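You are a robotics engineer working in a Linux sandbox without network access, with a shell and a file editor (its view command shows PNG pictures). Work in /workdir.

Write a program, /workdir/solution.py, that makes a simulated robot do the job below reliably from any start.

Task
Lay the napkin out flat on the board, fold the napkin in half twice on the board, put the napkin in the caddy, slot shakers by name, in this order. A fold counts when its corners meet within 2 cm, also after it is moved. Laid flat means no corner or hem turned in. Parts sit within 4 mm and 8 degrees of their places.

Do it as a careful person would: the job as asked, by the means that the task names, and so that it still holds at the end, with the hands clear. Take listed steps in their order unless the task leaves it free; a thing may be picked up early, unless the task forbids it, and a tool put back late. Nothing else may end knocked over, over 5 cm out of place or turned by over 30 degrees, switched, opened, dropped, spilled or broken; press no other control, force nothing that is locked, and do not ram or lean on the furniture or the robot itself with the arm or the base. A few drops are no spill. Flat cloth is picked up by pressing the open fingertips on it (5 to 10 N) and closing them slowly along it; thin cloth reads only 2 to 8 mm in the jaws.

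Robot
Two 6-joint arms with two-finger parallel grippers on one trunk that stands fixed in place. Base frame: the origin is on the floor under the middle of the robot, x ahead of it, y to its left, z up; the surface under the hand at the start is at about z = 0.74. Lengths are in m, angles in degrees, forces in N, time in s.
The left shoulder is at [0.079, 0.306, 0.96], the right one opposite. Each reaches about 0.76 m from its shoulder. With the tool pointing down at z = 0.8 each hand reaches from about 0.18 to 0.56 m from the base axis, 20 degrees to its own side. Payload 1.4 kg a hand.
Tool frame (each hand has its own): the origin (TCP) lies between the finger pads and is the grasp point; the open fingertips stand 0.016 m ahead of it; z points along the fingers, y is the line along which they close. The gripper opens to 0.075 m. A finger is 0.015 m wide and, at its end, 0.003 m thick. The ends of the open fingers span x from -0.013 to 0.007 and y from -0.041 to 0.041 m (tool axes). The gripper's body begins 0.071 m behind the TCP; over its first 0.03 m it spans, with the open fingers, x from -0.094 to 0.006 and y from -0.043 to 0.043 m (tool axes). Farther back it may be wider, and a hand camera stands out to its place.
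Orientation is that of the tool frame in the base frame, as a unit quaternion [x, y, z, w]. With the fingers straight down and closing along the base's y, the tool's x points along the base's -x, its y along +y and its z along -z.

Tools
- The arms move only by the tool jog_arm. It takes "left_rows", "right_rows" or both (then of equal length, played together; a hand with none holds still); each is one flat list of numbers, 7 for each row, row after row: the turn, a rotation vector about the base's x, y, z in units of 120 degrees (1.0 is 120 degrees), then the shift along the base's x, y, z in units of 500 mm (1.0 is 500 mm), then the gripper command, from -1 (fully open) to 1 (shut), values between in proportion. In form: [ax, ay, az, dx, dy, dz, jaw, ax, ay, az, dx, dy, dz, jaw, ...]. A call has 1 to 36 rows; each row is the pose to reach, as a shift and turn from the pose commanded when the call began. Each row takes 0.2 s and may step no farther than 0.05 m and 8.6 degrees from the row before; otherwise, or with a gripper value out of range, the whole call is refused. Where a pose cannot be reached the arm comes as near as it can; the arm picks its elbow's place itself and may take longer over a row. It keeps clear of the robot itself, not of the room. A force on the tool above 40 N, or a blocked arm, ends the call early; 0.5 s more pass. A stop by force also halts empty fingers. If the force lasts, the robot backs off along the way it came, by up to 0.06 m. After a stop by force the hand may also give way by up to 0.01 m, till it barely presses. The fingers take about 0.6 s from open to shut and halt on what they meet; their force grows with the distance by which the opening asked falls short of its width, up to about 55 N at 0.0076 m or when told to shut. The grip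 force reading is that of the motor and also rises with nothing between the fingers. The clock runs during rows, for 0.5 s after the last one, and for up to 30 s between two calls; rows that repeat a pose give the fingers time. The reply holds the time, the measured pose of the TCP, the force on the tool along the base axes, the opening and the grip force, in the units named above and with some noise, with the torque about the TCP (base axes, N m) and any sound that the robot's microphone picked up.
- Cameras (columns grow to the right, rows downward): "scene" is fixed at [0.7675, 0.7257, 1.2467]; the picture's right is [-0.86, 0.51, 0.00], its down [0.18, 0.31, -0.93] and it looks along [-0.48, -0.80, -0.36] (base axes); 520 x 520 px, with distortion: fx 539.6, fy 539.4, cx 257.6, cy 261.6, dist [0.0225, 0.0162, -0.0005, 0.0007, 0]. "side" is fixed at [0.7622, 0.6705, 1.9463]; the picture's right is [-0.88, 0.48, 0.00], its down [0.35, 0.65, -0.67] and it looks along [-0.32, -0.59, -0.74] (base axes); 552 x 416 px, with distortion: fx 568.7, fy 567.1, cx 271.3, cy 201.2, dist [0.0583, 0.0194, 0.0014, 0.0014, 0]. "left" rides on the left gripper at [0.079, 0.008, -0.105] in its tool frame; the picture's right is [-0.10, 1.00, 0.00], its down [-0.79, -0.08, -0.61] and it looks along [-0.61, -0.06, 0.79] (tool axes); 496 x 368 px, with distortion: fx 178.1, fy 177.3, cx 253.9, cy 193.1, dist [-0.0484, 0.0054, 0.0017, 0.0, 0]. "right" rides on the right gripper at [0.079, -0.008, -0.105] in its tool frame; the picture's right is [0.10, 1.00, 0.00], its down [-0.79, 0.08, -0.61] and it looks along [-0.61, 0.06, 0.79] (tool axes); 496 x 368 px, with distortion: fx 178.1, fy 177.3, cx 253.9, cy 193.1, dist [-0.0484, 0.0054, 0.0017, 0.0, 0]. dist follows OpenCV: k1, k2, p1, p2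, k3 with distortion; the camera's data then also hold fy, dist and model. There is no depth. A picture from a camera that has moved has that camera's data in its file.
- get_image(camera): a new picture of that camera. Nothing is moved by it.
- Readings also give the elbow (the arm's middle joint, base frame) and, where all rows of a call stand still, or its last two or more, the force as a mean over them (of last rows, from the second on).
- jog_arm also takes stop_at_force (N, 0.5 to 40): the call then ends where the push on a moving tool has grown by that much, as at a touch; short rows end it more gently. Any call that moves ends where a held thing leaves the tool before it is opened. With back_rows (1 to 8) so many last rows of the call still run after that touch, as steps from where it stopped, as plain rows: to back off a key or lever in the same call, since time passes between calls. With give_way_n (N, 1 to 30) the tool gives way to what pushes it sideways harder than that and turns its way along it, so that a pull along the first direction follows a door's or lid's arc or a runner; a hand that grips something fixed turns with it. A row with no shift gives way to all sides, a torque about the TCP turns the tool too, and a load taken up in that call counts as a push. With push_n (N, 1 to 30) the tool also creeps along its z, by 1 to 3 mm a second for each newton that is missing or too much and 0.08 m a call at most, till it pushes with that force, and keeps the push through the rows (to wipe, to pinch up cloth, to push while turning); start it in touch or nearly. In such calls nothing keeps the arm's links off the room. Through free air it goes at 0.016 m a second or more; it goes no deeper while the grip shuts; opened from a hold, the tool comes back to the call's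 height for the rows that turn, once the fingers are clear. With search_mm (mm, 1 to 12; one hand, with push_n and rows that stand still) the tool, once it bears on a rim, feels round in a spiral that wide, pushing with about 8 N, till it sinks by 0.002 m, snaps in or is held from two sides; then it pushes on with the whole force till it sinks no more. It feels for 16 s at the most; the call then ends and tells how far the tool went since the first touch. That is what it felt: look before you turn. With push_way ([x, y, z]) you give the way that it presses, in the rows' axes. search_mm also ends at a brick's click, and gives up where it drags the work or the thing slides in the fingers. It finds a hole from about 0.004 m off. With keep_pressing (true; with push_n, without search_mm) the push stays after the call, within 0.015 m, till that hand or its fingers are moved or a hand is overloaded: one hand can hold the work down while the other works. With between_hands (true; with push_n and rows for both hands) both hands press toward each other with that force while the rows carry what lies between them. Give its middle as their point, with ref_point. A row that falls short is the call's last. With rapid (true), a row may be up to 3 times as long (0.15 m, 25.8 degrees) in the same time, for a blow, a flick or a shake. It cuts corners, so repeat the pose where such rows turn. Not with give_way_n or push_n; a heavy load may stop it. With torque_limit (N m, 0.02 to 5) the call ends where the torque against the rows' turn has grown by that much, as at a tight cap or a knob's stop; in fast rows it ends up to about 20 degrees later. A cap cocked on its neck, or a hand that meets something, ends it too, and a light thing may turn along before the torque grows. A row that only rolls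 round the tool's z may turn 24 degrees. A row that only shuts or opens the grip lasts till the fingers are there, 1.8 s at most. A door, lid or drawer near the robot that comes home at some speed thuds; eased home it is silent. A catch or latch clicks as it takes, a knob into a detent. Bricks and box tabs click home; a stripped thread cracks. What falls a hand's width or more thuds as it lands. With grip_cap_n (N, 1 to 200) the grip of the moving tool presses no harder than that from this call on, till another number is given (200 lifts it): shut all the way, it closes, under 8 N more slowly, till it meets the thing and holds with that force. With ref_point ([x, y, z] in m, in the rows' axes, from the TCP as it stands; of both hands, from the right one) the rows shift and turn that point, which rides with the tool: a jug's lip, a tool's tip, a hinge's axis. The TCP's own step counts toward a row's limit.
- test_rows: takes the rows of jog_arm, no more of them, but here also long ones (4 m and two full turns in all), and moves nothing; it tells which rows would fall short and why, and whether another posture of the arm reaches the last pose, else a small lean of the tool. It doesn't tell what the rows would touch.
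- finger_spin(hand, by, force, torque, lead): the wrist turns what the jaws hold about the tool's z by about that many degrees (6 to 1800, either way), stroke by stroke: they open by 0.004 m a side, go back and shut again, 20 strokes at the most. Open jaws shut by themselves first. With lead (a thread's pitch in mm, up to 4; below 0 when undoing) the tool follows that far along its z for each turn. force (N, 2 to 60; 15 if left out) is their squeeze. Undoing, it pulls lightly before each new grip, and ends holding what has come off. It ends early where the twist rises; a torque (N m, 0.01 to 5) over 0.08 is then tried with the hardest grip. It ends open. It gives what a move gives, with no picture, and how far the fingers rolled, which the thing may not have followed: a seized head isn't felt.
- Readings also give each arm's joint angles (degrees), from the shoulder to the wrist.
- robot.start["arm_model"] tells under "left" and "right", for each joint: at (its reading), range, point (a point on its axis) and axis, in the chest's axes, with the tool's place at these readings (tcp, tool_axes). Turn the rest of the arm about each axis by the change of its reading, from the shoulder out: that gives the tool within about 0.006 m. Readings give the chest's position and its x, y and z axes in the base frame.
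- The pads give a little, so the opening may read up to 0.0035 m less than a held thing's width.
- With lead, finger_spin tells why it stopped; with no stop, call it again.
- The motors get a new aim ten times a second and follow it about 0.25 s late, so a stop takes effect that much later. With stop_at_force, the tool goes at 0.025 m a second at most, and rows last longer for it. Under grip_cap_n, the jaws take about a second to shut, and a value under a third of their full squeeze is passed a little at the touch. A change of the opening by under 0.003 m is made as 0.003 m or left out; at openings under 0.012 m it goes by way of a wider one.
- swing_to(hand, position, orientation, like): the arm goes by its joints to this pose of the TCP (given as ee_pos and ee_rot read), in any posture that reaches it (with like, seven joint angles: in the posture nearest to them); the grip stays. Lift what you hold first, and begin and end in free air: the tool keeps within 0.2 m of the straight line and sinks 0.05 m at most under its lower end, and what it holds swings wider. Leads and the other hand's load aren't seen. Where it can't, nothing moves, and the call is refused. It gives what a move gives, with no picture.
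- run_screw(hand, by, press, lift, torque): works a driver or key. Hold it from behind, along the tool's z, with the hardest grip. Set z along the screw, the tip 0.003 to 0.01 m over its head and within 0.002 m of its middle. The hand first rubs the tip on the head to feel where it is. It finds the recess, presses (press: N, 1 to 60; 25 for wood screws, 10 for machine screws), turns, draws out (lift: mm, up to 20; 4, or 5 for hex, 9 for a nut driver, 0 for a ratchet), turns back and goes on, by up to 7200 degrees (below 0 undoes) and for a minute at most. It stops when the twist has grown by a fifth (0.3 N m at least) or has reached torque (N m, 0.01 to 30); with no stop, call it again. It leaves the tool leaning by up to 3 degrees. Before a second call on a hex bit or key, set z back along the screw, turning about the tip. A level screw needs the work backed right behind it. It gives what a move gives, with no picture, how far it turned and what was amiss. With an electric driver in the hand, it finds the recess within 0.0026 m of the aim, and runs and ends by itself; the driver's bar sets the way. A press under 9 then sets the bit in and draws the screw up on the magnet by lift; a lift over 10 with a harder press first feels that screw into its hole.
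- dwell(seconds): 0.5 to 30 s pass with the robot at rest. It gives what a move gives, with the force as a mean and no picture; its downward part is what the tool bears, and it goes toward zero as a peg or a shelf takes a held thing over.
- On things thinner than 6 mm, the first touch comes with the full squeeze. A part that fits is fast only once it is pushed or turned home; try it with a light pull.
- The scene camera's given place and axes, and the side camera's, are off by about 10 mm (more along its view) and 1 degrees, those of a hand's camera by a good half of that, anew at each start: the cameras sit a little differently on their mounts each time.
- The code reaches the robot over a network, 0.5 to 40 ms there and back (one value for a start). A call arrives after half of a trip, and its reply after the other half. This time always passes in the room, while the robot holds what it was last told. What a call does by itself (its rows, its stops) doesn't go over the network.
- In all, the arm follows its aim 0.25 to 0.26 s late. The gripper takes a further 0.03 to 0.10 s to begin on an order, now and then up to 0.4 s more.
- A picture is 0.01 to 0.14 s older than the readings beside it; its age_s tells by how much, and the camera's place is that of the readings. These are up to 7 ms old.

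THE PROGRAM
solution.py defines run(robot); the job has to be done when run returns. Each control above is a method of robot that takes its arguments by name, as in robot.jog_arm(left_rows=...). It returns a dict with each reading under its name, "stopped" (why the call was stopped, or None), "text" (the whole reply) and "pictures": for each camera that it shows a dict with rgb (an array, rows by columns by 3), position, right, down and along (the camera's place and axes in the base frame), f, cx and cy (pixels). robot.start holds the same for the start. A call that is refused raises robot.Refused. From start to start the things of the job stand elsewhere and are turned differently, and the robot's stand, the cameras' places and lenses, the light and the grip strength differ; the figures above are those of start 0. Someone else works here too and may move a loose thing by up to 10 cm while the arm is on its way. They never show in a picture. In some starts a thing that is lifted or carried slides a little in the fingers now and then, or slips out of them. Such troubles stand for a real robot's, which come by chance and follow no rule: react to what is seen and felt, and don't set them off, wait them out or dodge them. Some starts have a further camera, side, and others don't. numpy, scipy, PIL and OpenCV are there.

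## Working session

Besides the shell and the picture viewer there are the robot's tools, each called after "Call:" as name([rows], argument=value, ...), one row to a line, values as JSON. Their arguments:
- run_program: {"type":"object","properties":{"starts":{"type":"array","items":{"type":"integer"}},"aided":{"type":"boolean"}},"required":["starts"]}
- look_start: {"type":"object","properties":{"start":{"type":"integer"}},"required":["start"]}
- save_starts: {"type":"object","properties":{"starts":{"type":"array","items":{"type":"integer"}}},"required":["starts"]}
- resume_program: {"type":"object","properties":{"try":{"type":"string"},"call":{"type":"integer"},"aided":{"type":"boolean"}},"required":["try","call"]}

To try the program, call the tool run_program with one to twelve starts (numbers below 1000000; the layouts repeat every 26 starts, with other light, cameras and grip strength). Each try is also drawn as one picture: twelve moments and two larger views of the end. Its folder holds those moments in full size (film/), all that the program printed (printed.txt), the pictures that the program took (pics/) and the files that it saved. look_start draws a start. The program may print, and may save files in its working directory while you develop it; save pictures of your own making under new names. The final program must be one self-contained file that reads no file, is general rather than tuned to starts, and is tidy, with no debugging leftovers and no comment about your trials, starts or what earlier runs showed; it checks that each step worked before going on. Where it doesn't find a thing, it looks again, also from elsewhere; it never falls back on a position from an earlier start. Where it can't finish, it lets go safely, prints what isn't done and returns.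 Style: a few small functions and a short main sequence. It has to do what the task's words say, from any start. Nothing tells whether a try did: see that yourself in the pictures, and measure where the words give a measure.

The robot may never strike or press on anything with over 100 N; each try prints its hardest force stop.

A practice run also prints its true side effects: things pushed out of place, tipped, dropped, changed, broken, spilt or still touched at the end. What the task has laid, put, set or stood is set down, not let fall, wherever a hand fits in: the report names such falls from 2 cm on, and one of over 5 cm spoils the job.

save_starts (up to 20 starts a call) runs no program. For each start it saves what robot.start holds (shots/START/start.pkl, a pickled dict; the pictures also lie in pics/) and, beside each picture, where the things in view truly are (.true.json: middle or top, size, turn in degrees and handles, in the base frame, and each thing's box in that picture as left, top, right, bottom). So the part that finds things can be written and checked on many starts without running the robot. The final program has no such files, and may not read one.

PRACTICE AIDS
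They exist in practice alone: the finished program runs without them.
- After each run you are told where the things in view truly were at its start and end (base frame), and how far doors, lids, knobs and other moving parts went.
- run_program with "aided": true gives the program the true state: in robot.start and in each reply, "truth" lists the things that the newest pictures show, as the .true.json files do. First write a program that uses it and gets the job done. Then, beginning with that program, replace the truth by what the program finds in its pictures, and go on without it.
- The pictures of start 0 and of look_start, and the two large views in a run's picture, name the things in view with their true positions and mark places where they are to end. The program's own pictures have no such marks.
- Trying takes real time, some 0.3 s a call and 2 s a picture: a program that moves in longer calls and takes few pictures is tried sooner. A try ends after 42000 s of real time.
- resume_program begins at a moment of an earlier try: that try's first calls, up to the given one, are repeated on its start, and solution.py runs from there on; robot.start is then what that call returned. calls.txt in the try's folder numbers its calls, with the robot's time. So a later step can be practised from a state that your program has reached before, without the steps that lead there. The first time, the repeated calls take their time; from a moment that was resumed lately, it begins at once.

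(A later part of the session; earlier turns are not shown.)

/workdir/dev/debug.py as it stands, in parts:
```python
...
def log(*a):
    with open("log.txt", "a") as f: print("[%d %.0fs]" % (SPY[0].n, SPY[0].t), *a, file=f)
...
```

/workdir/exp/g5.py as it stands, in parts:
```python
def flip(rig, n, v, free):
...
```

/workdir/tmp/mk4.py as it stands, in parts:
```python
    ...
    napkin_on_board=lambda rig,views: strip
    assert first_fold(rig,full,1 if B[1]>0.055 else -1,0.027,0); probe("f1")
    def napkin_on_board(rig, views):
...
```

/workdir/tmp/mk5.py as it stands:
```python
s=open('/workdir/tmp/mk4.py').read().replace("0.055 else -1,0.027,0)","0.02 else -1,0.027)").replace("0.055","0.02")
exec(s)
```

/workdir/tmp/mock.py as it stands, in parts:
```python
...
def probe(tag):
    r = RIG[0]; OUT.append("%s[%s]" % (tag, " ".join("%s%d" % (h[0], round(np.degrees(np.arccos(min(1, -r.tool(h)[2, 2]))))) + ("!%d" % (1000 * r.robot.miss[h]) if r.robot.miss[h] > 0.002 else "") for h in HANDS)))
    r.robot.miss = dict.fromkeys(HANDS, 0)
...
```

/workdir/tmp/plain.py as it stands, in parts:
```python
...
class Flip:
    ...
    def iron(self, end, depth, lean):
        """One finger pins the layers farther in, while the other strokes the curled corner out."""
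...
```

```bash
cd /workdir; cat tmp/mock.py | head -70; cat > tmp/mk6.py <<'E'
s=open('/workdir/tmp/mk4.py').read().replace("0.055 else -1,0.027,0)","0.02 else -1,0.027)").replace("0.055","0.02")
s=s.replace("TAG=[0]","""TAG=[0]
def after(flip,end):
    flip.iron(end,0.05,np.radians(5)); probe("i0"); flip.iron(end,0.058,np.radians(2.5)); probe("i1")
def corner_near(rig,view,p,out,reach): return p
""")
exec(s)
E
timeout 280 python3 tmp/mk6.py 0,9 2>&1 | tail -12
```

```text
"""Ideal kinematic stand-in for the robot: catches errors and tells leans and misses."""
import glob, pickle, json, sys, os, time
for f in sorted(glob.glob('/workdir/parts/*.py')): exec(open(f).read())
np.set_printoptions(suppress=True, linewidth=200, precision=3)
def log(*a): VERB and print("   ", *a)
VERB = 0
def probe(tag):
    r = RIG[0]; OUT.append("%s[%s]" % (tag, " ".join("%s%d" % (h[0], round(np.degrees(np.arccos(min(1, -r.tool(h)[2, 2]))))) + ("!%d" % (1000 * r.robot.miss[h]) if r.robot.miss[h] > 0.002 else "") for h in HANDS)))
    r.robot.miss = dict.fromkeys(HANDS, 0)
def snap2(*a): pass
def rocked(*a): pass
class Fake:
    def __init__(s, k):
        s.start = pickle.load(open(f'/workdir/shots/{k}/start.pkl', 'rb')); s.r = dict(s.start); s.miss = dict.fromkeys(HANDS, 0); s.t = 0
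        s.arms = {h: Arm(s.start["arm_model"][h], s.start["chest position"]) for h in HANDS}
    def jog_arm(s, **kw):
        s.r = dict(s.r, stopped=None, text="")
        for h in HANDS:
            if h + "_rows" in kw:
                rows = np.reshape(kw[h + "_rows"], (-1, 7)); assert len(rows) <= 36; A = pose(s.r[h + "_ee_pos"], Rotation.from_quat(s.r[h + "_ee_rot"]).as_matrix()); n = len(rows)
                for row in rows[::-3][::-1]:
                    T = nudged(A, np.r_[row[3:6] * 0.5, np.radians(row[:3] * 120)]); q, m = s.arms[h].solve(T); s.miss[h] = max(s.miss[h], m)
                if "push_n" in kw: T[2, 3] -= apply(T, TIP)[2] - BOARD_Z
                s.r[h + "_ee_pos"], s.r[h + "_ee_rot"] = T[:3, 3], Rotation.from_matrix(T[:3, :3]).as_quat()
                s.r[h + "_joint angles"] = np.insert(np.degrees(q), 2, 0); s.r[h + "_finger_gap"] = max((1 - row[6]) / 2 * 0.075, 0.003)
        s.t += 0.2 * n + 0.5
        return s.r
    def test_rows(s, **kw): return dict(text="every row is in reach")
RIG = []; OUT = []
def make(k):
    rig = Rig(Fake(k)); T = {}; RIG[:] = [rig]; OUT[:] = []
    for f in glob.glob(f'/workdir/shots/{k}/pics/*.true.json'):
        for t in json.load(open(f))['things']: T.setdefault(t['name'], t)
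    c = np.array(T['caddy'].get('top', T['caddy'].get('centre'))); c[0] += 0.036 * ('top' in T['caddy']); b = T['board'].get('top', T['board'].get('centre'))
    rig.world.reset("board", b); rig.world.reset("caddy", c); rig.look = lambda *a, **k: None; rig.things = T
    return rig
def rect(x0, x1, y0, y1):
    g = Grid(((x0 + x1) / 2, (y0 + y1) / 2), (0.5, 0.5), 0.001)
    return Napkin((g.xy[..., 0] > x0) & (g.xy[..., 0] < x1) & (g.xy[..., 1] > y0) & (g.xy[..., 1] < y1), g, BOARD_Z)
SEEN = [None]
def napkin_on_board(rig, views): return SEEN[0]
0 [ 0.41  -0.222] 142s 34s [[309,-99,762],[229,-99,762],[329,-99,762]] un[l0 r0] [[309,-99,762],[229,-99,762],[329,-99,762]] un[l0 r0] [[519,-345,762],[591,-345,762],[491,-345,762]] un[l0 r15] [[519,-345,762],[591,-345,762],[491,-345,762]] un[l0 r15] placed[l9 r0] pinned[l9 r0] smoothed[l9 r0] straight[l9 r0] f1[l8 r0] heldA[l0 r9] heldE[l21 r32] top2[l18 r32] mid[l27 r32] low[l33 r32] freeE[l39 r32] downA[l39 r5] pinned[l39 r5] smoothed[l39 r5] pinned[l39 r5] smoothed[l39 r5] i0[l39 r5] pinned[l39 r2] smoothed[l39 r2] i1[l39 r2] end[l39 r2] heldC[l0 r2] carried[l0 r2] end[l0 r2]
9 [0.441 0.137] 138s 20s [[335,260,762],[260,260,762],[360,260,762]] un[l3 r0] [[335,260,762],[260,260,762],[360,260,762]] un[l3 r0] [[564,31,762],[564,121,762]] un[l21 r0] [[564,31,762],[564,121,762]] un[l21 r0] placed[l11 r0] pinned[l11 r0] smoothed[l11 r0] straight[l11 r0] f1[l11 r0] heldA[l3 r0] heldE[l32 r9] top2[l32 r21] mid[l32 r27] low[l32 r33] freeE[l32 r39] downA[l5 r39] pinned[l5 r39] smoothed[l5 r39] pinned[l5 r39] smoothed[l5 r39] i0[l5 r39] pinned[l2 r39] smoothed[l2 r39] i1[l2 r39] end[l2 r39] heldC[l0 r18] carried[l0 r18] end[l0 r18]
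```

Call:
run_program(starts=[3380,3381,3383,3384,3386,3387,3392,3393,3402,3390,3399,3389], aided=true)

```text
start 3380: the program ran to its end; ended at 246 s after 205 calls; force stops 0; side effects: none; picture: runs/128_start3380/film.png
truly, at the start (base frame, m): napkin middle [0.439, -0.191, 0.775], its own corners [[0.583, -0.25, 0.775], [0.532, -0.058, 0.763], [0.321, -0.192, 0.763], [0.35, -0.325, 0.763]], 45% lying open; board top [0.41, -0.222, 0.762], turned -89.0 degrees; caddy top [0.353, -0.57, 0.746], turned -90.0 degrees; cheese shaker middle [0.553, 0.094, 0.778], turned 83.0 degrees; chili shaker middle [0.3, 0.094, 0.788], turned 155.0 degrees; basil shaker middle [0.451, 0.136, 0.788], turned 156.0 degrees; garlic shaker middle [0.352, 0.026, 0.788], turned -140.0 degrees; fennel shaker middle [0.382, 0.163, 0.788], turned 89.0 degrees; board middle [0.41, -0.222, 0.751], turned -89.0 degrees; caddy middle [0.389, -0.57, 0.755], turned -90.0 degrees; shaker stand middle [0.356, 0.102, 0.753], turned -83.0 degrees
truly, at the end (base frame, m): napkin middle [0.351, -0.162, 0.766], its own corners [[0.298, -0.252, 0.763], [0.284, -0.25, 0.767], [0.287, -0.257, 0.768], [0.309, -0.246, 0.763]], 28% lying open; board top [0.41, -0.222, 0.762], turned -89.0 degrees; caddy top [0.353, -0.57, 0.746], turned -90.0 degrees; cheese shaker middle [0.553, 0.094, 0.778], turned 83.0 degrees; chili shaker middle [0.3, 0.094, 0.788], turned 155.0 degrees; basil shaker middle [0.451, 0.136, 0.788], turned 156.0 degrees; garlic shaker middle [0.352, 0.026, 0.788], turned -140.0 degrees; fennel shaker middle [0.382, 0.163, 0.788], turned 89.0 degrees; board middle [0.41, -0.222, 0.751], turned -89.0 degrees; shaker stand middle [0.356, 0.102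, 0.753], turned -83.0 degrees; caddy middle [0.389, -0.57, 0.755], turned -90.0 degrees

start 3381: the program ran to its end; ended at 345 s after 277 calls; force stops 0; side effects: none; picture: runs/128_start3381/film.png
truly, at the start (base frame, m): napkin middle [0.496, -0.012, 0.775], its own corners [[0.64, -0.062, 0.776], [0.584, 0.123, 0.763], [0.383, -0.027, 0.764], [0.418, -0.154, 0.763]], 43% lying open; board top [0.502, -0.015, 0.762], turned -91.0 degrees; caddy top [0.453, -0.37, 0.746], turned -90.0 degrees; cheese shaker middle [0.559, 0.274, 0.788], turned -91.0 degrees; chili shaker middle [0.401, 0.349, 0.788], turned -55.0 degrees; basil shaker middle [0.656, 0.322, 0.778], turned 171.0 degrees; garlic shaker middle [0.388, 0.241, 0.788], turned -71.0 degrees; fennel shaker middle [0.476, 0.354, 0.788], turned 112.0 degrees; board middle [0.502, -0.015, 0.751], turned -91.0 degrees; shaker stand middle [0.47, 0.316, 0.753], turned -91.0 degrees; caddy middle [0.489, -0.37, 0.755], turned -90.0 degrees
truly, at the end (base frame, m): napkin middle [0.409, -0.089, 0.767], its own corners [[0.319, -0.124, 0.763], [0.309, -0.134, 0.773], [0.305, -0.128, 0.77], [0.327, -0.122, 0.763]], 28% lying open; board top [0.502, -0.015, 0.762], turned -91.0 degrees; caddy top [0.453, -0.37, 0.746], turned -90.0 degrees; cheese shaker middle [0.559, 0.274, 0.788], turned -91.0 degrees; chili shaker middle [0.401, 0.349, 0.788], turned -55.0 degrees; basil shaker middle [0.656, 0.322, 0.778], turned 171.0 degrees; garlic shaker middle [0.388, 0.241, 0.788], turned -71.0 degrees; fennel shaker middle [0.476, 0.354, 0.788], turned 112.0 degrees; board middle [0.502, -0.015, 0.751], turned -91.0 degrees; shaker stand middle [0.47, 0.316, 0.753], turned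 -91.0 degrees; caddy middle [0.489, -0.37, 0.755], turned -90.0 degrees

start 3383: the program ran to its end; ended at 331 s after 248 calls; force stops 0; side effects: none; picture: runs/128_start3383/film.png
truly, at the start (base frame, m): napkin middle [0.457, -0.03, 0.777], its own corners [[0.617, -0.031, 0.776], [0.494, 0.124, 0.763], [0.33, -0.081, 0.767], [0.425, -0.174, 0.763]], 41% lying open; board top [0.463, -0.058, 0.762], turned -92.0 degrees; caddy top [0.403, -0.42, 0.746], turned -90.0 degrees; cheese shaker middle [0.551, 0.263, 0.788], turned -9.0 degrees; chili shaker middle [0.356, 0.306, 0.788], turned -79.0 degrees; basil shaker middle [0.509, 0.315, 0.788], turned 32.0 degrees; garlic shaker middle [0.33, 0.196, 0.788], turned 52.0 degrees; fennel shaker middle [0.422, 0.328, 0.788], turned -25.0 degrees; board middle [0.463, -0.058, 0.751], turned -92.0 degrees; shaker stand middle [0.432, 0.282, 0.753], turned -79.0 degrees; caddy middle [0.439, -0.42, 0.755], turned -90.0 degrees
truly, at the end (base frame, m): napkin middle [0.432, -0.093, 0.766], its own corners [[0.343, -0.148, 0.763], [0.337, -0.149, 0.768], [0.331, -0.152, 0.764], [0.348, -0.141, 0.764]], 28% lying open; board top [0.463, -0.058, 0.762], turned -92.0 degrees; caddy top [0.403, -0.42, 0.746], turned -90.0 degrees; cheese shaker middle [0.551, 0.263, 0.788], turned -9.0 degrees; chili shaker middle [0.356, 0.306, 0.788], turned -79.0 degrees; basil shaker middle [0.509, 0.315, 0.788], turned 32.0 degrees; garlic shaker middle [0.33, 0.196, 0.788], turned 52.0 degrees; fennel shaker middle [0.422, 0.328, 0.788], turned -25.0 degrees; board middle [0.463, -0.058, 0.751], turned -92.0 degrees; shaker stand middle [0.432, 0.282, 0.753], turned -79.0 degrees; caddy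 middle [0.439, -0.42, 0.755], turned -90.0 degrees

start 3384: the program ran to its end; ended at 309 s after 252 calls; force stops 0; side effects: none; picture: runs/128_start3384/film.png
truly, at the start (base frame, m): napkin middle [0.365, -0.224, 0.775], its own corners [[0.518, -0.252, 0.773], [0.435, -0.075, 0.763], [0.254, -0.25, 0.763], [0.313, -0.376, 0.763]], 46% lying open; board top [0.344, -0.209, 0.762], turned -91.0 degrees; caddy top [0.303, -0.57, 0.746], turned -90.0 degrees; cheese shaker middle [0.442, 0.068, 0.788], turned 44.0 degrees; chili shaker middle [0.285, 0.179, 0.788], turned 83.0 degrees; basil shaker middle [0.425, 0.147, 0.788], turned -63.0 degrees; garlic shaker middle [0.279, 0.035, 0.788], turned -126.0 degrees; fennel shaker middle [0.365, 0.092, 0.788], turned -17.0 degrees; board middle [0.344, -0.209, 0.751], turned -91.0 degrees; shaker stand middle [0.334, 0.11, 0.753], turned -90.0 degrees; caddy middle [0.339, -0.57, 0.755], turned -90.0 degrees
truly, at the end (base frame, m): napkin middle [0.335, -0.161, 0.767], its own corners [[0.29, -0.25, 0.763], [0.288, -0.256, 0.779], [0.285, -0.27, 0.769], [0.292, -0.243, 0.764]], 29% lying open; board top [0.344, -0.209, 0.762], turned -91.0 degrees; caddy top [0.303, -0.57, 0.746], turned -90.0 degrees; cheese shaker middle [0.442, 0.068, 0.788], turned 44.0 degrees; chili shaker middle [0.285, 0.179, 0.788], turned 83.0 degrees; basil shaker middle [0.425, 0.147, 0.788], turned -63.0 degrees; garlic shaker middle [0.279, 0.035, 0.788], turned -126.0 degrees; fennel shaker middle [0.365, 0.092, 0.788], turned -17.0 degrees; board middle [0.344, -0.209, 0.751], turned -91.0 degrees; shaker stand middle [0.334, 0.11, 0.753], turned -90.0 degrees; caddy middle [0.339,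 -0.57, 0.755], turned -90.0 degrees

start 3386: the program ran to its end; ended at 315 s after 246 calls; force stops 0; side effects: none; picture: runs/128_start3386/film.png
truly, at the start (base frame, m): napkin middle [0.531, -0.107, 0.776], its own corners [[0.679, -0.158, 0.776], [0.619, 0.028, 0.763], [0.41, -0.118, 0.763], [0.447, -0.243, 0.763]], 44% lying open; board top [0.514, -0.116, 0.762], turned -89.0 degrees; caddy top [0.453, -0.47, 0.746], turned -90.0 degrees; cheese shaker middle [0.52, 0.219, 0.788], turned 86.0 degrees; chili shaker middle [0.365, 0.276, 0.788], turned -92.0 degrees; basil shaker middle [0.622, 0.268, 0.778], turned 176.0 degrees; garlic shaker middle [0.371, 0.168, 0.788], turned 78.0 degrees; fennel shaker middle [0.433, 0.244, 0.788], turned -12.0 degrees; board middle [0.514, -0.116, 0.751], turned -89.0 degrees; shaker stand middle [0.459, 0.234, 0.753], turned -92.0 degrees
truly, at the end (base frame, m): napkin middle [0.442, -0.1, 0.766], its own corners [[0.361, -0.17, 0.763], [0.347, -0.154, 0.767], [0.343, -0.16, 0.769], [0.369, -0.161, 0.764]], 28% lying open; board top [0.514, -0.116, 0.762], turned -89.0 degrees; caddy top [0.453, -0.47, 0.746], turned -90.0 degrees; cheese shaker middle [0.52, 0.219, 0.788], turned 86.0 degrees; chili shaker middle [0.365, 0.276, 0.788], turned -92.0 degrees; basil shaker middle [0.622, 0.268, 0.778], turned 176.0 degrees; garlic shaker middle [0.371, 0.168, 0.788], turned 78.0 degrees; fennel shaker middle [0.433, 0.244, 0.788], turned -12.0 degrees; board middle [0.514, -0.116, 0.751], turned -89.0 degrees; shaker stand middle [0.459, 0.234, 0.753], turned -92.0 degrees; caddy middle [0.489, -0.47, 0.755], turned -90.0 degrees

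start 3387: the program ran to its end; ended at 248 s after 201 calls; force stops 0; side effects: none; picture: runs/128_start3387/film.png
truly, at the start (base frame, m): napkin middle [0.411, 0.032, 0.775], its own corners [[0.547, -0.046, 0.777], [0.526, 0.146, 0.763], [0.293, 0.043, 0.763], [0.308, -0.086, 0.763]], 43% lying open; board top [0.409, -0.005, 0.762], turned -90.0 degrees; caddy top [0.353, -0.37, 0.746], turned -90.0 degrees; cheese shaker middle [0.482, 0.283, 0.788], turned 172.0 degrees; chili shaker middle [0.281, 0.364, 0.788], turned -1.0 degrees; basil shaker middle [0.501, 0.371, 0.788], turned 93.0 degrees; garlic shaker middle [0.351, 0.264, 0.788], turned 51.0 degrees; fennel shaker middle [0.422, 0.321, 0.788], turned 15.0 degrees; board middle [0.409, -0.005, 0.751], turned -90.0 degrees; shaker stand middle [0.411, 0.341, 0.753], turned -86.0 degrees; caddy middle [0.389, -0.37, 0.755], turned -90.0 degrees
truly, at the end (base frame, m): napkin middle [0.392, -0.092, 0.766], its own corners [[0.331, -0.171, 0.763], [0.326, -0.167, 0.779], [0.313, -0.178, 0.764], [0.334, -0.147, 0.772]], 28% lying open; board top [0.409, -0.005, 0.762], turned -90.0 degrees; caddy top [0.353, -0.37, 0.746], turned -90.0 degrees; cheese shaker middle [0.482, 0.283, 0.788], turned 172.0 degrees; chili shaker middle [0.281, 0.364, 0.788], turned -1.0 degrees; basil shaker middle [0.501, 0.371, 0.788], turned 93.0 degrees; garlic shaker middle [0.351, 0.264, 0.788], turned 51.0 degrees; fennel shaker middle [0.422, 0.321, 0.788], turned 15.0 degrees; board middle [0.409, -0.005, 0.751], turned -90.0 degrees; shaker stand middle [0.411, 0.341, 0.753], turned -86.0 degrees; caddy middle [0.389, -0.37, 0.755], turned -90.0 degrees

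start 3392: the program ran to its end; ended at 267 s after 220 calls; force stops 0; side effects: none; picture: runs/128_start3392/film.png
truly, at the start (base frame, m): napkin middle [0.54, -0.223, 0.775], its own corners [[0.684, -0.269, 0.776], [0.621, -0.086, 0.763], [0.422, -0.236, 0.763], [0.463, -0.364, 0.763]], 44% lying open; board top [0.509, -0.205, 0.762], turned -90.0 degrees; caddy top [0.453, -0.57, 0.746], turned -90.0 degrees; cheese shaker middle [0.634, 0.085, 0.788], turned 60.0 degrees; chili shaker middle [0.331, 0.137, 0.778], turned -65.0 degrees; basil shaker middle [0.643, 0.159, 0.788], turned -4.0 degrees; garlic shaker middle [0.459, 0.07, 0.788], turned 27.0 degrees; fennel shaker middle [0.48, 0.173, 0.788], turned 136.0 degrees; board middle [0.509, -0.205, 0.751], turned -90.0 degrees; caddy middle [0.489, -0.57, 0.755], turned -90.0 degrees; shaker stand middle [0.537, 0.142, 0.753], turned -86.0 degrees
truly, at the end (base frame, m): napkin middle [0.403, -0.133, 0.769], its own corners [[0.328, -0.176, 0.763], [0.313, -0.195, 0.774], [0.307, -0.209, 0.756], [0.336, -0.166, 0.764]], 29% lying open; board top [0.509, -0.205, 0.762], turned -90.0 degrees; caddy top [0.453, -0.57, 0.746], turned -90.0 degrees; cheese shaker middle [0.634, 0.085, 0.788], turned 60.0 degrees; chili shaker middle [0.331, 0.137, 0.778], turned -65.0 degrees; basil shaker middle [0.643, 0.159, 0.788], turned -4.0 degrees; garlic shaker middle [0.459, 0.07, 0.788], turned 27.0 degrees; fennel shaker middle [0.48, 0.173, 0.788], turned 136.0 degrees; board middle [0.509, -0.205, 0.751], turned -90.0 degrees; shaker stand middle [0.537, 0.142, 0.753], turned -86.0 degrees; caddy middle [0.489, -0.57, 0.755], turned -90.0 degrees

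start 3393: the program ran to its end; ended at 295 s after 245 calls; force stops 0; side effects: none; picture: runs/128_start3393/film.png
truly, at the start (base frame, m): napkin middle [0.485, -0.249, 0.775], its own corners [[0.631, -0.287, 0.775], [0.559, -0.107, 0.763], [0.364, -0.266, 0.763], [0.414, -0.396, 0.763]], 45% lying open; board top [0.44, -0.26, 0.762], turned -90.0 degrees; caddy top [0.403, -0.62, 0.746], turned -90.0 degrees; cheese shaker middle [0.613, 0.032, 0.778], turned -3.0 degrees; chili shaker middle [0.294, 0.038, 0.788], turned -175.0 degrees; basil shaker middle [0.501, 0.108, 0.788], turned -110.0 degrees; garlic shaker middle [0.396, 0.016, 0.788], turned -109.0 degrees; fennel shaker middle [0.419, 0.124, 0.788], turned -2.0 degrees; board middle [0.44, -0.26, 0.751], turned -90.0 degrees; shaker stand middle [0.421, 0.095, 0.753], turned -81.0 degrees; caddy middle [0.439, -0.62, 0.755], turned -90.0 degrees
truly, at the end (base frame, m): napkin middle [0.352, -0.175, 0.766], its own corners [[0.295, -0.26, 0.763], [0.286, -0.259, 0.767], [0.286, -0.272, 0.766], [0.297, -0.248, 0.763]], 28% lying open; board top [0.44, -0.26, 0.762], turned -90.0 degrees; caddy top [0.403, -0.62, 0.746], turned -90.0 degrees; cheese shaker middle [0.613, 0.032, 0.778], turned -3.0 degrees; chili shaker middle [0.294, 0.038, 0.788], turned -175.0 degrees; basil shaker middle [0.501, 0.108, 0.788], turned -110.0 degrees; garlic shaker middle [0.396, 0.016, 0.788], turned -109.0 degrees; fennel shaker middle [0.419, 0.124, 0.788], turned -2.0 degrees; board middle [0.44, -0.26, 0.751], turned -90.0 degrees; shaker stand middle [0.421, 0.095, 0.753], turned -81.0 degrees; caddy middle [0.439, -0.62, 0.755], turned -90.0 degrees

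start 3402: the program ran to its end; ended at 317 s after 254 calls; force stops 0; side effects: none; picture: runs/128_start3402/film.png
truly, at the start (base frame, m): napkin middle [0.46, -0.122, 0.775], its own corners [[0.611, -0.167, 0.776], [0.546, 0.018, 0.763], [0.326, -0.133, 0.763], [0.382, -0.263, 0.763]], 44% lying open; board top [0.457, -0.111, 0.762], turned -88.0 degrees; caddy top [0.403, -0.47, 0.746], turned -90.0 degrees; cheese shaker middle [0.534, 0.148, 0.788], turned -69.0 degrees; chili shaker middle [0.409, 0.229, 0.788], turned -87.0 degrees; basil shaker middle [0.555, 0.252, 0.788], turned 16.0 degrees; garlic shaker middle [0.277, 0.186, 0.778], turned 125.0 degrees; fennel shaker middle [0.472, 0.225, 0.788], turned -28.0 degrees; board middle [0.457, -0.111, 0.751], turned -88.0 degrees; caddy middle [0.439, -0.47, 0.755], turned -90.0 degrees; shaker stand middle [0.446, 0.201, 0.753], turned -89.0 degrees
truly, at the end (base frame, m): napkin middle [0.366, -0.022, 0.766], its own corners [[0.313, -0.109, 0.763], [0.303, -0.118, 0.769], [0.305, -0.124, 0.772], [0.32, -0.099, 0.763]], 29% lying open; board top [0.457, -0.111, 0.762], turned -88.0 degrees; caddy top [0.403, -0.47, 0.746], turned -90.0 degrees; cheese shaker middle [0.534, 0.148, 0.788], turned -69.0 degrees; chili shaker middle [0.409, 0.229, 0.788], turned -87.0 degrees; basil shaker middle [0.555, 0.252, 0.788], turned 16.0 degrees; garlic shaker middle [0.277, 0.186, 0.778], turned 125.0 degrees; fennel shaker middle [0.472, 0.225, 0.788], turned -28.0 degrees; board middle [0.457, -0.111, 0.751], turned -88.0 degrees; shaker stand middle [0.446, 0.201, 0.753], turned -89.0 degrees; caddy middle [0.439, -0.47, 0.755], turned -90.0 degrees

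start 3390: the program ran to its end; ended at 380 s after 269 calls; force stops 0; side effects: none; picture: runs/128_start3390/film.png
truly, at the start (base frame, m): napkin middle [0.387, -0.066, 0.776], its own corners [[0.534, -0.124, 0.776], [0.495, 0.063, 0.763], [0.272, -0.072, 0.763], [0.297, -0.197, 0.763]], 45% lying open; board top [0.408, -0.11, 0.762], turned -89.0 degrees; caddy top [0.353, -0.47, 0.746], turned -90.0 degrees; cheese shaker middle [0.465, 0.176, 0.788], turned 16.0 degrees; chili shaker middle [0.299, 0.269, 0.788], turned 133.0 degrees; basil shaker middle [0.559, 0.253, 0.778], turned -124.0 degrees; garlic shaker middle [0.305, 0.195, 0.788], turned 95.0 degrees; fennel shaker middle [0.428, 0.243, 0.788], turned 31.0 degrees; board middle [0.408, -0.11, 0.751], turned -89.0 degrees; shaker stand middle [0.357, 0.221, 0.753], turned -87.0 degrees; caddy middle [0.389, -0.47, 0.755], turned -90.0 degrees
truly, at the end (base frame, m): napkin middle [0.34, -0.218, 0.771], its own corners [[0.39, -0.325, 0.763], [0.434, -0.156, 0.763], [0.366, -0.224, 0.792], [0.329, -0.262, 0.763]], 26% lying open; board top [0.408, -0.11, 0.762], turned -89.0 degrees; caddy top [0.353, -0.47, 0.746], turned -90.0 degrees; cheese shaker middle [0.465, 0.176, 0.788], turned 16.0 degrees; chili shaker middle [0.299, 0.269, 0.788], turned 133.0 degrees; basil shaker middle [0.559, 0.253, 0.778], turned -124.0 degrees; garlic shaker middle [0.305, 0.195, 0.788], turned 95.0 degrees; fennel shaker middle [0.428, 0.243, 0.788], turned 31.0 degrees; board middle [0.408, -0.11, 0.751], turned -89.0 degrees; caddy middle [0.389, -0.47, 0.755], turned -90.0 degrees; shaker stand middle [0.357, 0.221, 0.753], turned -87.0 degrees

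start 3399: the program ran to its end; ended at 325 s after 252 calls; force stops 0; side effects: napkin is still touched; picture: runs/128_start3399/film.png
truly, at the start (base frame, m): napkin middle [0.456, 0.025, 0.775], its own corners [[0.607, 0.0, 0.776], [0.532, 0.173, 0.763], [0.348, -0.003, 0.763], [0.396, -0.126, 0.763]], 46% lying open; board top [0.459, 0.045, 0.762], turned -90.0 degrees; caddy top [0.403, -0.32, 0.746], turned -90.0 degrees; cheese shaker middle [0.514, 0.318, 0.788], turned 32.0 degrees; chili shaker middle [0.306, 0.413, 0.788], turned -118.0 degrees; basil shaker middle [0.612, 0.428, 0.778], turned -118.0 degrees; garlic shaker middle [0.324, 0.344, 0.788], turned -110.0 degrees; fennel shaker middle [0.406, 0.372, 0.788], turned 66.0 degrees; board middle [0.459, 0.045, 0.751], turned -90.0 degrees; shaker stand middle [0.423, 0.379, 0.753], turned -82.0 degrees; caddy middle [0.439, -0.32, 0.755], turned -90.0 degrees
truly, at the end (base frame, m): napkin middle [0.326, 0.371, 0.806], its own corners [[0.278, 0.516, 0.976], [0.243, 0.337, 0.741], [0.303, 0.211, 0.767], [0.344, 0.389, 0.75]], 30% lying open; board top [0.459, 0.045, 0.762], turned -90.0 degrees; caddy top [0.403, -0.32, 0.746], turned -90.0 degrees; cheese shaker middle [0.514, 0.318, 0.788], turned 32.0 degrees; chili shaker middle [0.306, 0.413, 0.788], turned -118.0 degrees; basil shaker middle [0.612, 0.428, 0.778], turned -118.0 degrees; garlic shaker middle [0.324, 0.344, 0.788], turned -110.0 degrees; fennel shaker middle [0.406, 0.372, 0.788], turned 66.0 degrees; board middle [0.459, 0.045, 0.751], turned -90.0 degrees; shaker stand middle [0.423, 0.379, 0.753], turned -82.0 degrees; caddy middle [0.439, -0.32, 0.755], turned -90.0 degrees

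start 3389: the program ran to its end; ended at 318 s after 259 calls; force stops 0; side effects: none; picture: runs/128_start3389/film.png
truly, at the start (base frame, m): napkin middle [0.436, 0.174, 0.776], its own corners [[0.573, 0.097, 0.774], [0.563, 0.211, 0.793], [0.315, 0.196, 0.763], [0.329, 0.057, 0.763]], 40% lying open; board top [0.441, 0.137, 0.762], turned -90.0 degrees; caddy top [0.403, -0.22, 0.746], turned -90.0 degrees; cheese shaker middle [0.464, 0.389, 0.788], turned -164.0 degrees; chili shaker middle [0.338, 0.529, 0.788], turned 32.0 degrees; basil shaker middle [0.505, 0.513, 0.788], turned -115.0 degrees; garlic shaker middle [0.311, 0.392, 0.788], turned -165.0 degrees; fennel shaker middle [0.425, 0.504, 0.788], turned -175.0 degrees; board middle [0.441, 0.137, 0.751], turned -90.0 degrees; shaker stand middle [0.405, 0.459, 0.753], turned -91.0 degrees; caddy middle [0.439, -0.22, 0.755], turned -90.0 degrees
truly, at the end (base frame, m): napkin middle [0.441, 0.141, 0.767], its own corners [[0.337, 0.169, 0.769], [0.351, 0.178, 0.763], [0.353, 0.171, 0.763], [0.334, 0.194, 0.763]], 27% lying open; board top [0.441, 0.137, 0.762], turned -90.0 degrees; caddy top [0.403, -0.22, 0.746], turned -90.0 degrees; cheese shaker middle [0.464, 0.389, 0.788], turned -164.0 degrees; chili shaker middle [0.338, 0.529, 0.788], turned 32.0 degrees; basil shaker middle [0.505, 0.513, 0.788], turned -115.0 degrees; garlic shaker middle [0.311, 0.392, 0.788], turned -165.0 degrees; fennel shaker middle [0.425, 0.504, 0.788], turned -175.0 degrees; board middle [0.441, 0.137, 0.751], turned -90.0 degrees; shaker stand middle [0.405, 0.459, 0.753], turned -91.0 degrees; caddy middle [0.439, -0.22, 0.755], turned -90.0 degrees
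```

```bash
cd /workdir; cat tmp/stg2.py; ls runs | tail -13; grep -n "TROUBLE\|Unfinished\|plan\|lower\|made room" runs/128_start33{90,99}/log.txt | cut -c1-200
```

```text
import glob,re,sys,numpy as np
for r in sys.argv[1].split(','):
    for d in sorted(glob.glob('/workdir/runs/%s_*'%r)):
        L=open(d+'/log.txt').read().split('\n'); side=int(re.search(r'side (-?1)','\n'.join(L)).group(1)); o=[0,3,2,1] if side==-1 else [1,2,3,0]; M=np.array([1,-side,1]); out=[]; lower=None
        for l in L:
            m=re.search(r' lower (\[.*?\]) (\[.*?\])',l)
            if m: lower=(np.array(eval(m.group(1))),np.array(eval(m.group(2))))
            m=re.search(r'[#=](freeE|downA|pinned|square) (\[\[.*?\]\])',l)
            if not m: continue
            C=np.array(eval(m.group(2))); t=re.search(r'tips (\[\[.*?\]\])',l); f=lambda v:'%4d%4d%3d'%tuple(v*M)
            k=m.group(1)
            if k=='freeE':
                B=C[o[0]]*[1,1,0]; out=['B'+f(B)[:8],'second'+f(C[o[1]]-B)[:8],'seen'+f(lower[0]+lower[1]-B)[:8],'prev'+f(lower[0]-B)[:8]]
            if out and k in('freeE','downA','pinned'): out.append(k+f(np.array(eval(t.group(1)))[int(side<0)]-B)+' B'+f(C[o[0]]-B)[:8])
            if k=='square' and out: print(d[-4:],'L%2d'%(int(d[-4:])%26),'%2d'%side,' '.join(out)); break
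127_start3357
128_start3380
128_start3381
128_start3383
128_start3384
128_start3386
128_start3387
128_start3389
128_start3390
128_start3392
128_start3393
128_start3399
128_start3402
runs/128_start3390/log.txt:35:[201 272s] TROUBLE the napkin was lost while it was being folded
runs/128_start3399/log.txt:63:[190 259s] TROUBLE the napkin was lost while it was being folded
runs/128_start3399/log.txt:92:[238 307s] TROUBLE the napkin was lost while it was being folded
runs/128_start3399/log.txt:112:    raise Unfinished("the napkin is not folded twice")
runs/128_start3399/log.txt:113:<run_path>.Unfinished: the napkin is not folded twice
```

```bash
cd /workdir; cat > tmp/stg3.py <<'E'
import glob,re,sys,numpy as np
for r in sys.argv[1].split(','):
    for d in sorted(glob.glob('/workdir/runs/%s_*'%r)):
        L=open(d+'/log.txt').read().split('\n'); side=int(re.search(r'side (-?1)','\n'.join(L)).group(1)); o=[0,3,2,1] if side==-1 else [1,2,3,0]; M=np.array([1,-side,1])
        print(d[-4:],'L%2d'%(int(d[-4:])%26),'%2d'%side,[l.split('plan')[1] for l in L if ' plan ' in l][-1:])
        for l in L:
            m=re.search(r'[#=](strip|freeE|downA|released|ironed0|ironed1|square) (\[\[.*?\]\])',l)
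            if not m: continue
            C=np.array(eval(m.group(2))); f=lambda v:'%4d%4d%3d'%tuple(v*M)
            B=C[o[0]]
            sp=max(np.linalg.norm(a-b) for a in C for b in C)
            if m.group(1)=='strip': print('   strip', f(C[1]-C[0]), '|', f(C[2]-C[3])); continue
            print('   %-9s'%m.group(1),' | '.join(f(C[k]-B) for k in o[1:]),' spread %d'%sp, 'B', B[:2])
E
python3 tmp/stg3.py 128
```

```text
3380 L 0 -1 [' ((0.05, 5), (0.05, 2))']
   strip   20 316  0 |   13 304  2
   freeE       11   5  1 |    0  18 14 |   -1  14 21  spread 25 B [-123  -57]
   downA       10   6  1 |    6  21 13 |    8  21 19  spread 29 B [-122  -58]
   released    11   5  0 |   -7  -2 10 |   -2   5  7  spread 21 B [-120  -52]
   ironed0     11   5  0 |   -9  -4  7 |  -11   2  7  spread 23 B [-117  -39]
   ironed1     12   6  0 |  -11  -5  5 |  -13   2  4  spread 25 B [-113  -28]
   square      11   6  0 |  -12  -5  5 |  -14   2  4  spread 25 B [-112  -28]
3381 L 1 -1 [' ((0.058, 2.5), (0.04, 2.5))']
   strip    8 317  0 |  -10 302 -1
   freeE        9   2  1 |    2  16 23 |   14   5 16  spread 28 B [-150 -103]
   downA        8   2  0 |   13  24 27 |   21  10 16  spread 38 B [-154  -98]
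   released     8   2  0 |   -3  -2 20 |   10   0 19  spread 23 B [-151  -96]
   ironed0      9   2  0 |  -11  -3 11 |   -5  -3 13  spread 23 B [-176 -107]
   ironed1      8   2  0 |  -14  -4  7 |  -10 -10 10  spread 23 B [-183 -109]
   square       8   2  0 |  -14  -4  7 |  -10 -10 10  spread 23 B [-183 -109]
3383 L 3 -1 [' ((0.05, 5), (0.05, 2))']
   strip   26 316  0 |   21 306 -6
   freeE        6   7  1 |   11   9 30 |   15   9 24  spread 33 B [-137 -124]
   downA        5   7  3 |   25  13 27 |   25  12 20  spread 39 B [-144 -123]
   released     5   7  2 |   -8  -4  0 |   13   2 14  spread 25 B [-141 -116]
   ironed0      5   6  2 |  -10  -5  0 |   -3   0  7  spread 18 B [-131 -103]
   ironed1      5   7  1 |  -12  -4  1 |   -6  -1  5  spread 20 B [-120  -90]
   square       5   7  1 |  -12  -4  1 |   -6  -1  5  spread 20 B [-120  -90]
3384 L 4 -1 [' ((0.058, 2.5), (0.04, 2.5))']
   strip   18 316  0 |   14 305  0
   freeE        2   6  1 |   15  12 19 |   18  22 12  spread 30 B [-53 -42]
   downA        2   6  1 |   21  17 14 |   21  23  4  spread 31 B [-55 -42]
   released     2   6  1 |   -2 -17  7 |   18  22 13  spread 44 B [-53 -37]
   ironed0      2   7  1 |   -4 -18  6 |    2   3 17  spread 26 B [-60 -50]
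   ironed1      2   7  1 |   -5 -20  6 |   -2  -6 16  spread 28 B [-54 -41]
   square       2   7  1 |   -5 -20  6 |   -2  -6 16  spread 28 B [-54 -41]
3386 L 6 -1 [' ((0.05, 5), (0.05, 2))']
   strip   74 310  1 |   64 304 -1
   freeE        9   6  2 |    7  34 31 |   18  27 22  spread 46 B [-182  -58]
   downA        7   7  1 |   16  34 29 |   18  25 16  spread 47 B [-181  -73]
   released     7   8  1 |  -11  12 13 |    3  19 12  spread 22 B [-174  -69]
   ironed0      8   8  1 |  -14  10  7 |   -8  16  5  spread 22 B [-164  -59]
   ironed1      9   9  1 |  -17  10  6 |  -13  16  4  spread 26 B [-154  -52]
   square       9   9  1 |  -17  10  6 |  -13  16  4  spread 26 B [-154  -52]
3387 L 7 -1 [' ((0.058, 2.5), (0.04, 2.5))']
   strip  -19 318  0 |  -25 279-22
   freeE        9  19 15 |    6  13 28 |   17  14 20  spread 31 B [ -49 -123]
   downA       -3  21  7 |    6  20 24 |   12  16 12  spread 31 B [ -48 -121]
   released     3  29  7 |   -7  -6 12 |    3   4  8  spread 36 B [ -46 -113]
   ironed0      0  27  7 |  -15  -7  3 |   -1   4 14  spread 37 B [ -72 -168]
   ironed1      3  24  9 |  -18  -8  1 |   -5   4 16  spread 39 B [ -77 -166]
   square       3  24  9 |  -18  -8  1 |   -5   4 16  spread 39 B [ -77 -166]
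3389 L 9  1 [' ((0.058, 2.5), (0.04, 2.5))']
   strip    2-318  0 |   -2-307 -8
   freeE        1   7  1 |    1  13 28 |   12  15 17  spread 30 B [-95  81]
   downA        0   7  1 |    6  25 29 |   11  21 14  spread 38 B [-96  81]
   released     1   7  1 |   -1  -1 23 |    3  13 13  spread 23 B [-95  77]
   ironed0      1   7  1 |  -15 -17  0 |  -13   8  6  spread 28 B [-95  55]
   ironed1      2   7  0 |  -17 -15  0 |  -13  10  6  spread 29 B [-91  40]
   square       3   7  0 |  -17 -15  0 |  -13  10  6  spread 29 B [-91  40]
3390 L10 -1 []
3392 L12 -1 [' ((0.05, 5), (0.05, 2))']
   strip  -20 320  0 |  -13 301  2
   freeE        5  12  0 |   10  -5 32 |   12  10 12  spread 36 B [-182   20]
   downA        6  11  0 |   29   6 32 |   20  15 10  spread 43 B [-185   21]
   released     6  11  0 |  -16 -31 -6 |   -3  -8 17  spread 47 B [-182   25]
   ironed0      8  11  1 |  -20 -32 -1 |  -13 -17 10  spread 51 B [-177   36]
   ironed1      8  10  1 |  -21 -33 -7 |  -15 -19 11  spread 52 B [-181   31]
   square       8  10  1 |  -21 -33 -7 |  -15 -19 11  spread 52 B [-181   31]
3393 L13 -1 [' ((0.058, 2.5), (0.04, 2.5))']
   strip   24 318  0 |   23 307  2
   freeE        1  11  1 |   10  14 17 |    7  15 18  spread 24 B [-144  -14]
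   downA        0  10  1 |   17  19 14 |   14  20 15  spread 29 B [-149  -16]
   released     0  10  1 |   -3  -6  9 |    3  12 11  spread 19 B [-147  -11]
   ironed0      2  12  0 |   -8 -10  6 |   -8   1  5  spread 24 B [-150  -11]
   ironed1      2  12  0 |   -9 -12  3 |   -9   1  4  spread 26 B [-145    1]
   square       2  12  0 |   -9 -12  3 |   -9   1  4  spread 26 B [-145    1]
3399 L19  1 []
   strip  -27-315  0 |  -36-304  1
3402 L22 -1 [' ((0.05, 5), (0.05, 2))']
   strip   24 316  0 |   17 295  0
   freeE        7  11  1 |   11   6 35 |   10  11 28  spread 37 B [-158  -36]
   downA        7  10  1 |   18  14 30 |   14  16 22  spread 37 B [-159  -37]
   released     7  11  0 |   -1  -8 15 |    1   1  9  spread 25 B [-156  -30]
   ironed0      7  10  0 |   -6 -12 11 |   -8  -6  8  spread 27 B [-150  -13]
   ironed1      7  10  0 |   -8 -15  9 |  -10  -9  6  spread 30 B [-144    4]
   square       7  10  0 |   -8 -15  9 |  -10  -9  6  spread 30 B [-144    4]
```

```bash
cd /workdir; cut -c1-260 runs/128_start3390/log.txt | sed -n 20,70p
```

```text
[126 170s] @draw_c z[2 1 1 1] open 0.95 err [ 2 27  3  1] A0.93 [311 289 315 307] a[ 90 102  93  83]
[126 170s] checkpoint
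[126 170s] unroll 1 0 [6, 28, 2, 10] [[295, -7, 762], [296, 78, 762], [295, -22, 762]]
[140 192s] @unroll z[ 2  1 19 -5] open 0.83 err [ 4 17  9  2] A0.80 [295 211 313 313] a[ 89  95 107  81]
[140 192s] checkpoint
[153 209s] @draw_c z[ 2  1 -1  1] open 0.98 err [3 2 2 2] A0.95 [310 314 314 309] a[88 87 95 83]
[153 209s] checkpoint
[167 229s] @draw_c z[2 1 1 1] open 0.98 err [3 3 2 3] A0.96 [309 310 313 316] a[90 91 94 82]
[167 229s] checkpoint
[181 245s] @push_a z[2 0 1 1] open 0.98 err [9 4 3 2] A0.94 [304 300 314 313] a[94 93 96 82]
[181 245s] checkpoint
[184 250s] few edges {'board': (74, 86), 'caddy': (7, 55)}
[199 268s] rock [[4, 2, 2, 5, -24, 11, 6], [22, 6, -13, -10, -3, 3, -1], [8, 10, 10, 11, 11, 10, 12], [10, 9, 12, 13, 11, 10, 10]]
[199 268s] pick True [('l', 't9', [-7, -3], 0.0018), ('r', 't0', [2, -3], 0.0074)]
[201 272s] STOPPED stopped in row 9 (right hand): the held thing left the tool; the commanded pose is now the measured one
[201 272s] TROUBLE the napkin was lost while it was being folded
[202 272s] #lost [[-62, 38, 1], [-47, 188, 15], [-107, 136, 298], [-155, 118, 10]] tips [[-110, 138, 299], [-142, -150, 304]] [0.0018, 0.0]
[210 286s] @first_ z[ 2  1 31  2] open 0.24 err [50 94 63  3] A0.20 [119 105 169 140] a[ 88 144 101  81]
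[210 286s] checkpoint
[224 307s] @draw_c z[ 1  1 31  2] open 0.24 err [48 88 62  6] A0.22 [106 125 166 148] a[101 151 109  86]
[224 307s] checkpoint
[236 325s] @draw_c z[ 1  1 31  2] open 0.24 err [ 20 105  63  52] A0.22 [125 146 130 121] a[ 97 104 114 152]
[236 325s] checkpoint
[249 344s] @draw_c z[ 1  1 33  2] open 0.23 err [ 46 102  72   7] A0.22 [ 78 154 173 144] a[ 96 103 104  90]
[249 344s] checkpoint
[261 367s] @draw_c z[ 1  1 30  1] open 0.26 err [46 91 76  3] A0.24 [100 148 148 222] a[ 93 154 114  85]
[261 367s] checkpoint
[269 380s] Traceback (most recent call last):
  File "solution.py", line 1993, in run
    try: experiment(SPY[0])
         ~~~~~~~~~~^^^^^^^^
  File "solution.py", line 2135, in experiment
    n = fold_once(rig, side); clock(); CAP[0] = 470
  File "solution.py", line 1186, in fold_once
    if first_fold(rig, push_away(rig, lay_flat(rig)), side, depth):
                                      ~~~~~~~~^^^^^
  File "solution.py", line 1049, in lay_flat
    napkin = draw_corners_out(rig, napkin)
  File "solution.py", line 2053, in g
    TAG[0] = name[:11]; return f(*a, **k)
                               ~^^^^^^^^^
  File "solution.py", line 1027, in draw_corners_out
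    napkin, waiting[k] = see_napkin(rig), 0
                         ~~~~~~~~~~^^^^^
  File "solution.py", line 838, in see_napkin
    napkin = napkin_on_board(rig, [rig.look_at(hand, apply(board, x * AHEAD), 0.96, 0) for x in (-0.085, 0.09)])
                                   ~~~~~~~~~~~^^^^^^^^^^^^^^^^^^^^^^^^^^^^^^^^^^^^^^^^
  File "solution.py", line 662, in look_at
    self.travel({hand: self.viewing_pose(hand, point, height, heading)})
    ~~~~~~~~~~~^^^^^^^^^^^^^^^^^^^^^^^^^^^^^^^^^^^^^^^^^^^^^^^^^^^^^^^^^
  File "solution.py", line 614, in travel
```

```bash
cd /workdir; cut -c1-260 runs/128_start3399/log.txt | sed -n 40,100p
```

```text
[152 221s] =strip [[-129, -172, 1], [-156, 143, 1], [-153, 139, 7], [-117, -165, 6]] pairs [[-12, -7, -5], [-3, 4, -6]] spread 316 open 0.5 top 19
[152 221s] clock 03:25:17 21
[163 236s] rock [[7, -1], [8, 8]]
[163 236s] pick True [('l', 't9', [-5, -6], 0.002)]
[164 236s] #heldA [[-118, -161, 1], [-156, 139, 1], [-153, 134, 6], [-119, -159, 2]] tips [[-119, -157, 6], [-178, -560, 208]] [0.002, 0.0452]
[167 238s] @peek z[46  1  6 47] open 0.46 err [189 128  24 106] A0.28 [ 75 187 134 221] a[ 96 144 158  81]
[167 238s] checkpoint
[168 238s] peek True True -19 [[1, -1, -3], [3, -3, -4]] 0.002
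[173 244s] @peek z[10  1  6 10] open 0.48 err [128   1  25 109] A0.41 [129 286 133 316] a[ 87  91 128 106]
[173 244s] checkpoint
[184 258s] rock [[5], [7]]
[184 258s] pick True [('r', 't3', [2, 0], 0.002)]
[185 258s] #heldE [[-114, -164, 10], [-154, 134, 1], [-152, 129, 6], [-116, -162, 10]] tips [[-119, -159, 13], [-22, -148, 6]] [0.002, 0.002]
[185 258s] span [97, 6, 6] pull [0, -100, 0]
[186 258s] left hand would fall short row 2, 3 (row 2: the arm would meet the other arm; short by 0.011 m and 0.0 degrees; no clear posture reaches the last pose from here; it does with the tool turned by [-18.0, -23.0, -6.0] degrees about the base axes)
[186 258s] right hand would fall short row 2 (row 2: the arm would meet the other arm; short by 0.011 m and 0.0 degrees; another posture of the arm reaches the last pose)
[187 258s] left hand would fall short row 3 (row 3: the arm would meet the other arm; short by 0.004 m and 4.0 degrees; no clear posture reaches the last pose from here; it does with the tool turned by [-9.0, -12.0, -3.0] degrees about the base axes)
[187 258s] right hand would fall short row 2, 3 (row 2: the arm would meet the other arm; short by 0.019 m and 1.0 degrees; another posture of the arm reaches the last pose)
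[188 258s] left hand would fall short row 14, 15 (row 14: the arm would meet the other arm; short by 0.01 m and 5.0 degrees; no clear posture reaches the last pose from here; it does with the tool turned by [-8.0, -12.0, -4.0] degrees about the base axes)
[189 258s] left hand would fall short row 2, 3 (row 2: the arm would meet the other arm; short by 0.004 m and 1.0 degrees; no clear posture reaches the last pose from here; it does with the tool turned by [-19.0, -23.0, -5.0] degrees about the base axes)
[189 258s] right hand would fall short row 2 (row 2: the arm would meet the other arm; short by 0.011 m and 0.0 degrees; another posture of the arm reaches the last pose)
[190 259s] left hand out of reach, approached as far as the arm can row 3 (row 3: the arm would meet the other arm; short by 0.007 m and 0.0 degrees)
[190 259s] right hand out of reach, approached as far as the arm can row 3 (row 3: the arm would meet the other arm; short by 0.019 m and 1.0 degrees)
[190 259s] TROUBLE the napkin was lost while it was being folded
[191 259s] #lost [[-111, -165, 27], [-154, 130, 1], [-151, 123, 6], [-107, -168, 28]] tips [[-116, -160, 30], [-2, -150, 31]] [0.002, 0.002]
[192 260s] left hand out of reach, approached as far as the arm can row 1 (row 1: the arm would meet the other arm; short by 0.013 m and 0.0 degrees)
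[193 261s] STOPPED stopped in row 2 (left hand): the arm was blocked (arm near the other arm); the commanded pose is now the measured one
[194 262s] left hand out of reach, approached as far as the arm can row 1 (row 1: the arm would meet the other arm; short by 0.013 m and 0.0 degrees)
[195 263s] left hand out of reach, approached as far as the arm can row 1 (row 1: the arm would meet the other arm; short by 0.024 m and 0.0 degrees)
[199 269s] @again z[3 1 6 6] open 0.50 err [153   1   4 123] A0.48 [154 314 144 321] a[93 86 83 92]
[199 269s] checkpoint
[200 269s] =again [[-127, -182, 3], [-154, 130, 1], [-151, 123, 6], [-102, -180, 6]] pairs [[-25, -2, -3], [-3, 7, -5]] spread 314 open 0.5 top 15
[211 284s] rock [[16, 5], [7, 8]]
[211 284s] pick True [('l', 't12', [-5, -4], 0.002)]
[212 284s] #heldA [[-116, -157, 20], [-155, 120, 1], [-152, 111, 6], [-101, -171, 4]] tips [[-106, -163, 6], [-180, -562, 207]] [0.002, 0.0388]
[215 286s] @peek z[66  1  6 50] open 0.46 err [184 122  37 110] A0.28 [ 76 170 166 227] a[101 151 147  72]
[215 286s] checkpoint
[216 286s] peek True True -14 [[7, -6, -1], [-8, 7, 15]] 0.002
[221 292s] @peek z[25  1  6 15] open 0.48 err [136   4  13 108] A0.42 [137 282 140 311] a[ 84  90 103 104]
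[221 292s] checkpoint
[232 306s] rock [[3], [6]]
[232 306s] pick True [('r', 't3', [4, -2], 0.002)]
[233 306s] #heldE [[-118, -158, 25], [-152, 112, 1], [-149, 101, 6], [-97, -172, 15]] tips [[-105, -164, 14], [-5, -159, 6]] [0.002, 0.002]
[233 306s] span [99, -3, 6] pull [0, -10, 0]
[234 306s] left hand would fall short row 2, 3 (row 2: the arm would meet the other arm; short by 0.01 m and 0.0 degrees; another posture of the arm reaches the last pose)
[234 306s] right hand would fall short row 2 (row 2: the arm would meet the other arm; short by 0.023 m and 1.0 degrees; another posture of the arm reaches the last pose)
[235 306s] left hand would fall short row 2, 3 (row 2: the arm would meet the other arm; short by 0.011 m and 4.0 degrees; another posture of the arm reaches the last pose)
[235 306s] right hand would fall short row 2 (row 2: the arm would meet the other arm; short by 0.026 m and 1.0 degrees; another posture of the arm reaches the last pose)
[236 306s] left hand would fall short row 4 (row 4: the arm would meet the other arm; short by 0.004 m and 4.0 degrees; another posture of the arm reaches the last pose)
[236 306s] right hand would fall short row 2, 3, 4 (row 2: the arm would meet the other arm; short by 0.018 m and 1.0 degrees; another posture of the arm reaches the last pose)
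[237 306s] right hand would fall short row 2 (row 2: the arm would meet the other arm; short by 0.01 m and 0.0 degrees; another posture of the arm reaches the last pose)
[238 307s] left hand out of reach, approached as far as the arm can row 2 (row 2: the arm would meet the other arm; short by 0.006 m and 0.0 degrees)
[238 307s] TROUBLE the napkin was lost while it was being folded
[239 307s] #lost [[-117, -158, 31], [-152, 111, 1], [-148, 99, 6], [-97, -171, 22]] tips [[-104, -163, 21], [13, -162, 29]] [0.002, 0.002]
[240 308s] left hand out of reach, approached as far as the arm can row 1 (row 1: the arm would meet the other arm; short by 0.018 m and 0.0 degrees)
[241 309s] right hand out of reach, approached as far as the arm can row 1 (row 1: the arm would meet the other arm; short by 0.007 m and 0.0 degrees)
[242 310s] left hand out of reach, approached as far as the arm can row 1 (row 1: the arm would meet the other arm; short by 0.014 m and 0.0 degrees)
[243 311s] left hand out of reach, approached as far as the arm can row 1 (row 1: the arm would meet the other arm; short by 0.017 m and 0.0 degrees)
[247 317s] @again z[186   1   6   1] open 0.26 err [150 134   2 106] A0.39 [240 144 270 183] a[ 14 118 105 166]
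[247 317s] checkpoint
[251 324s] @again z[214 -21   5 -12] open 0.30 err [ 73  32   4 101] A0.15 [128 133  99 113] a[ 62 104 104 107]
```

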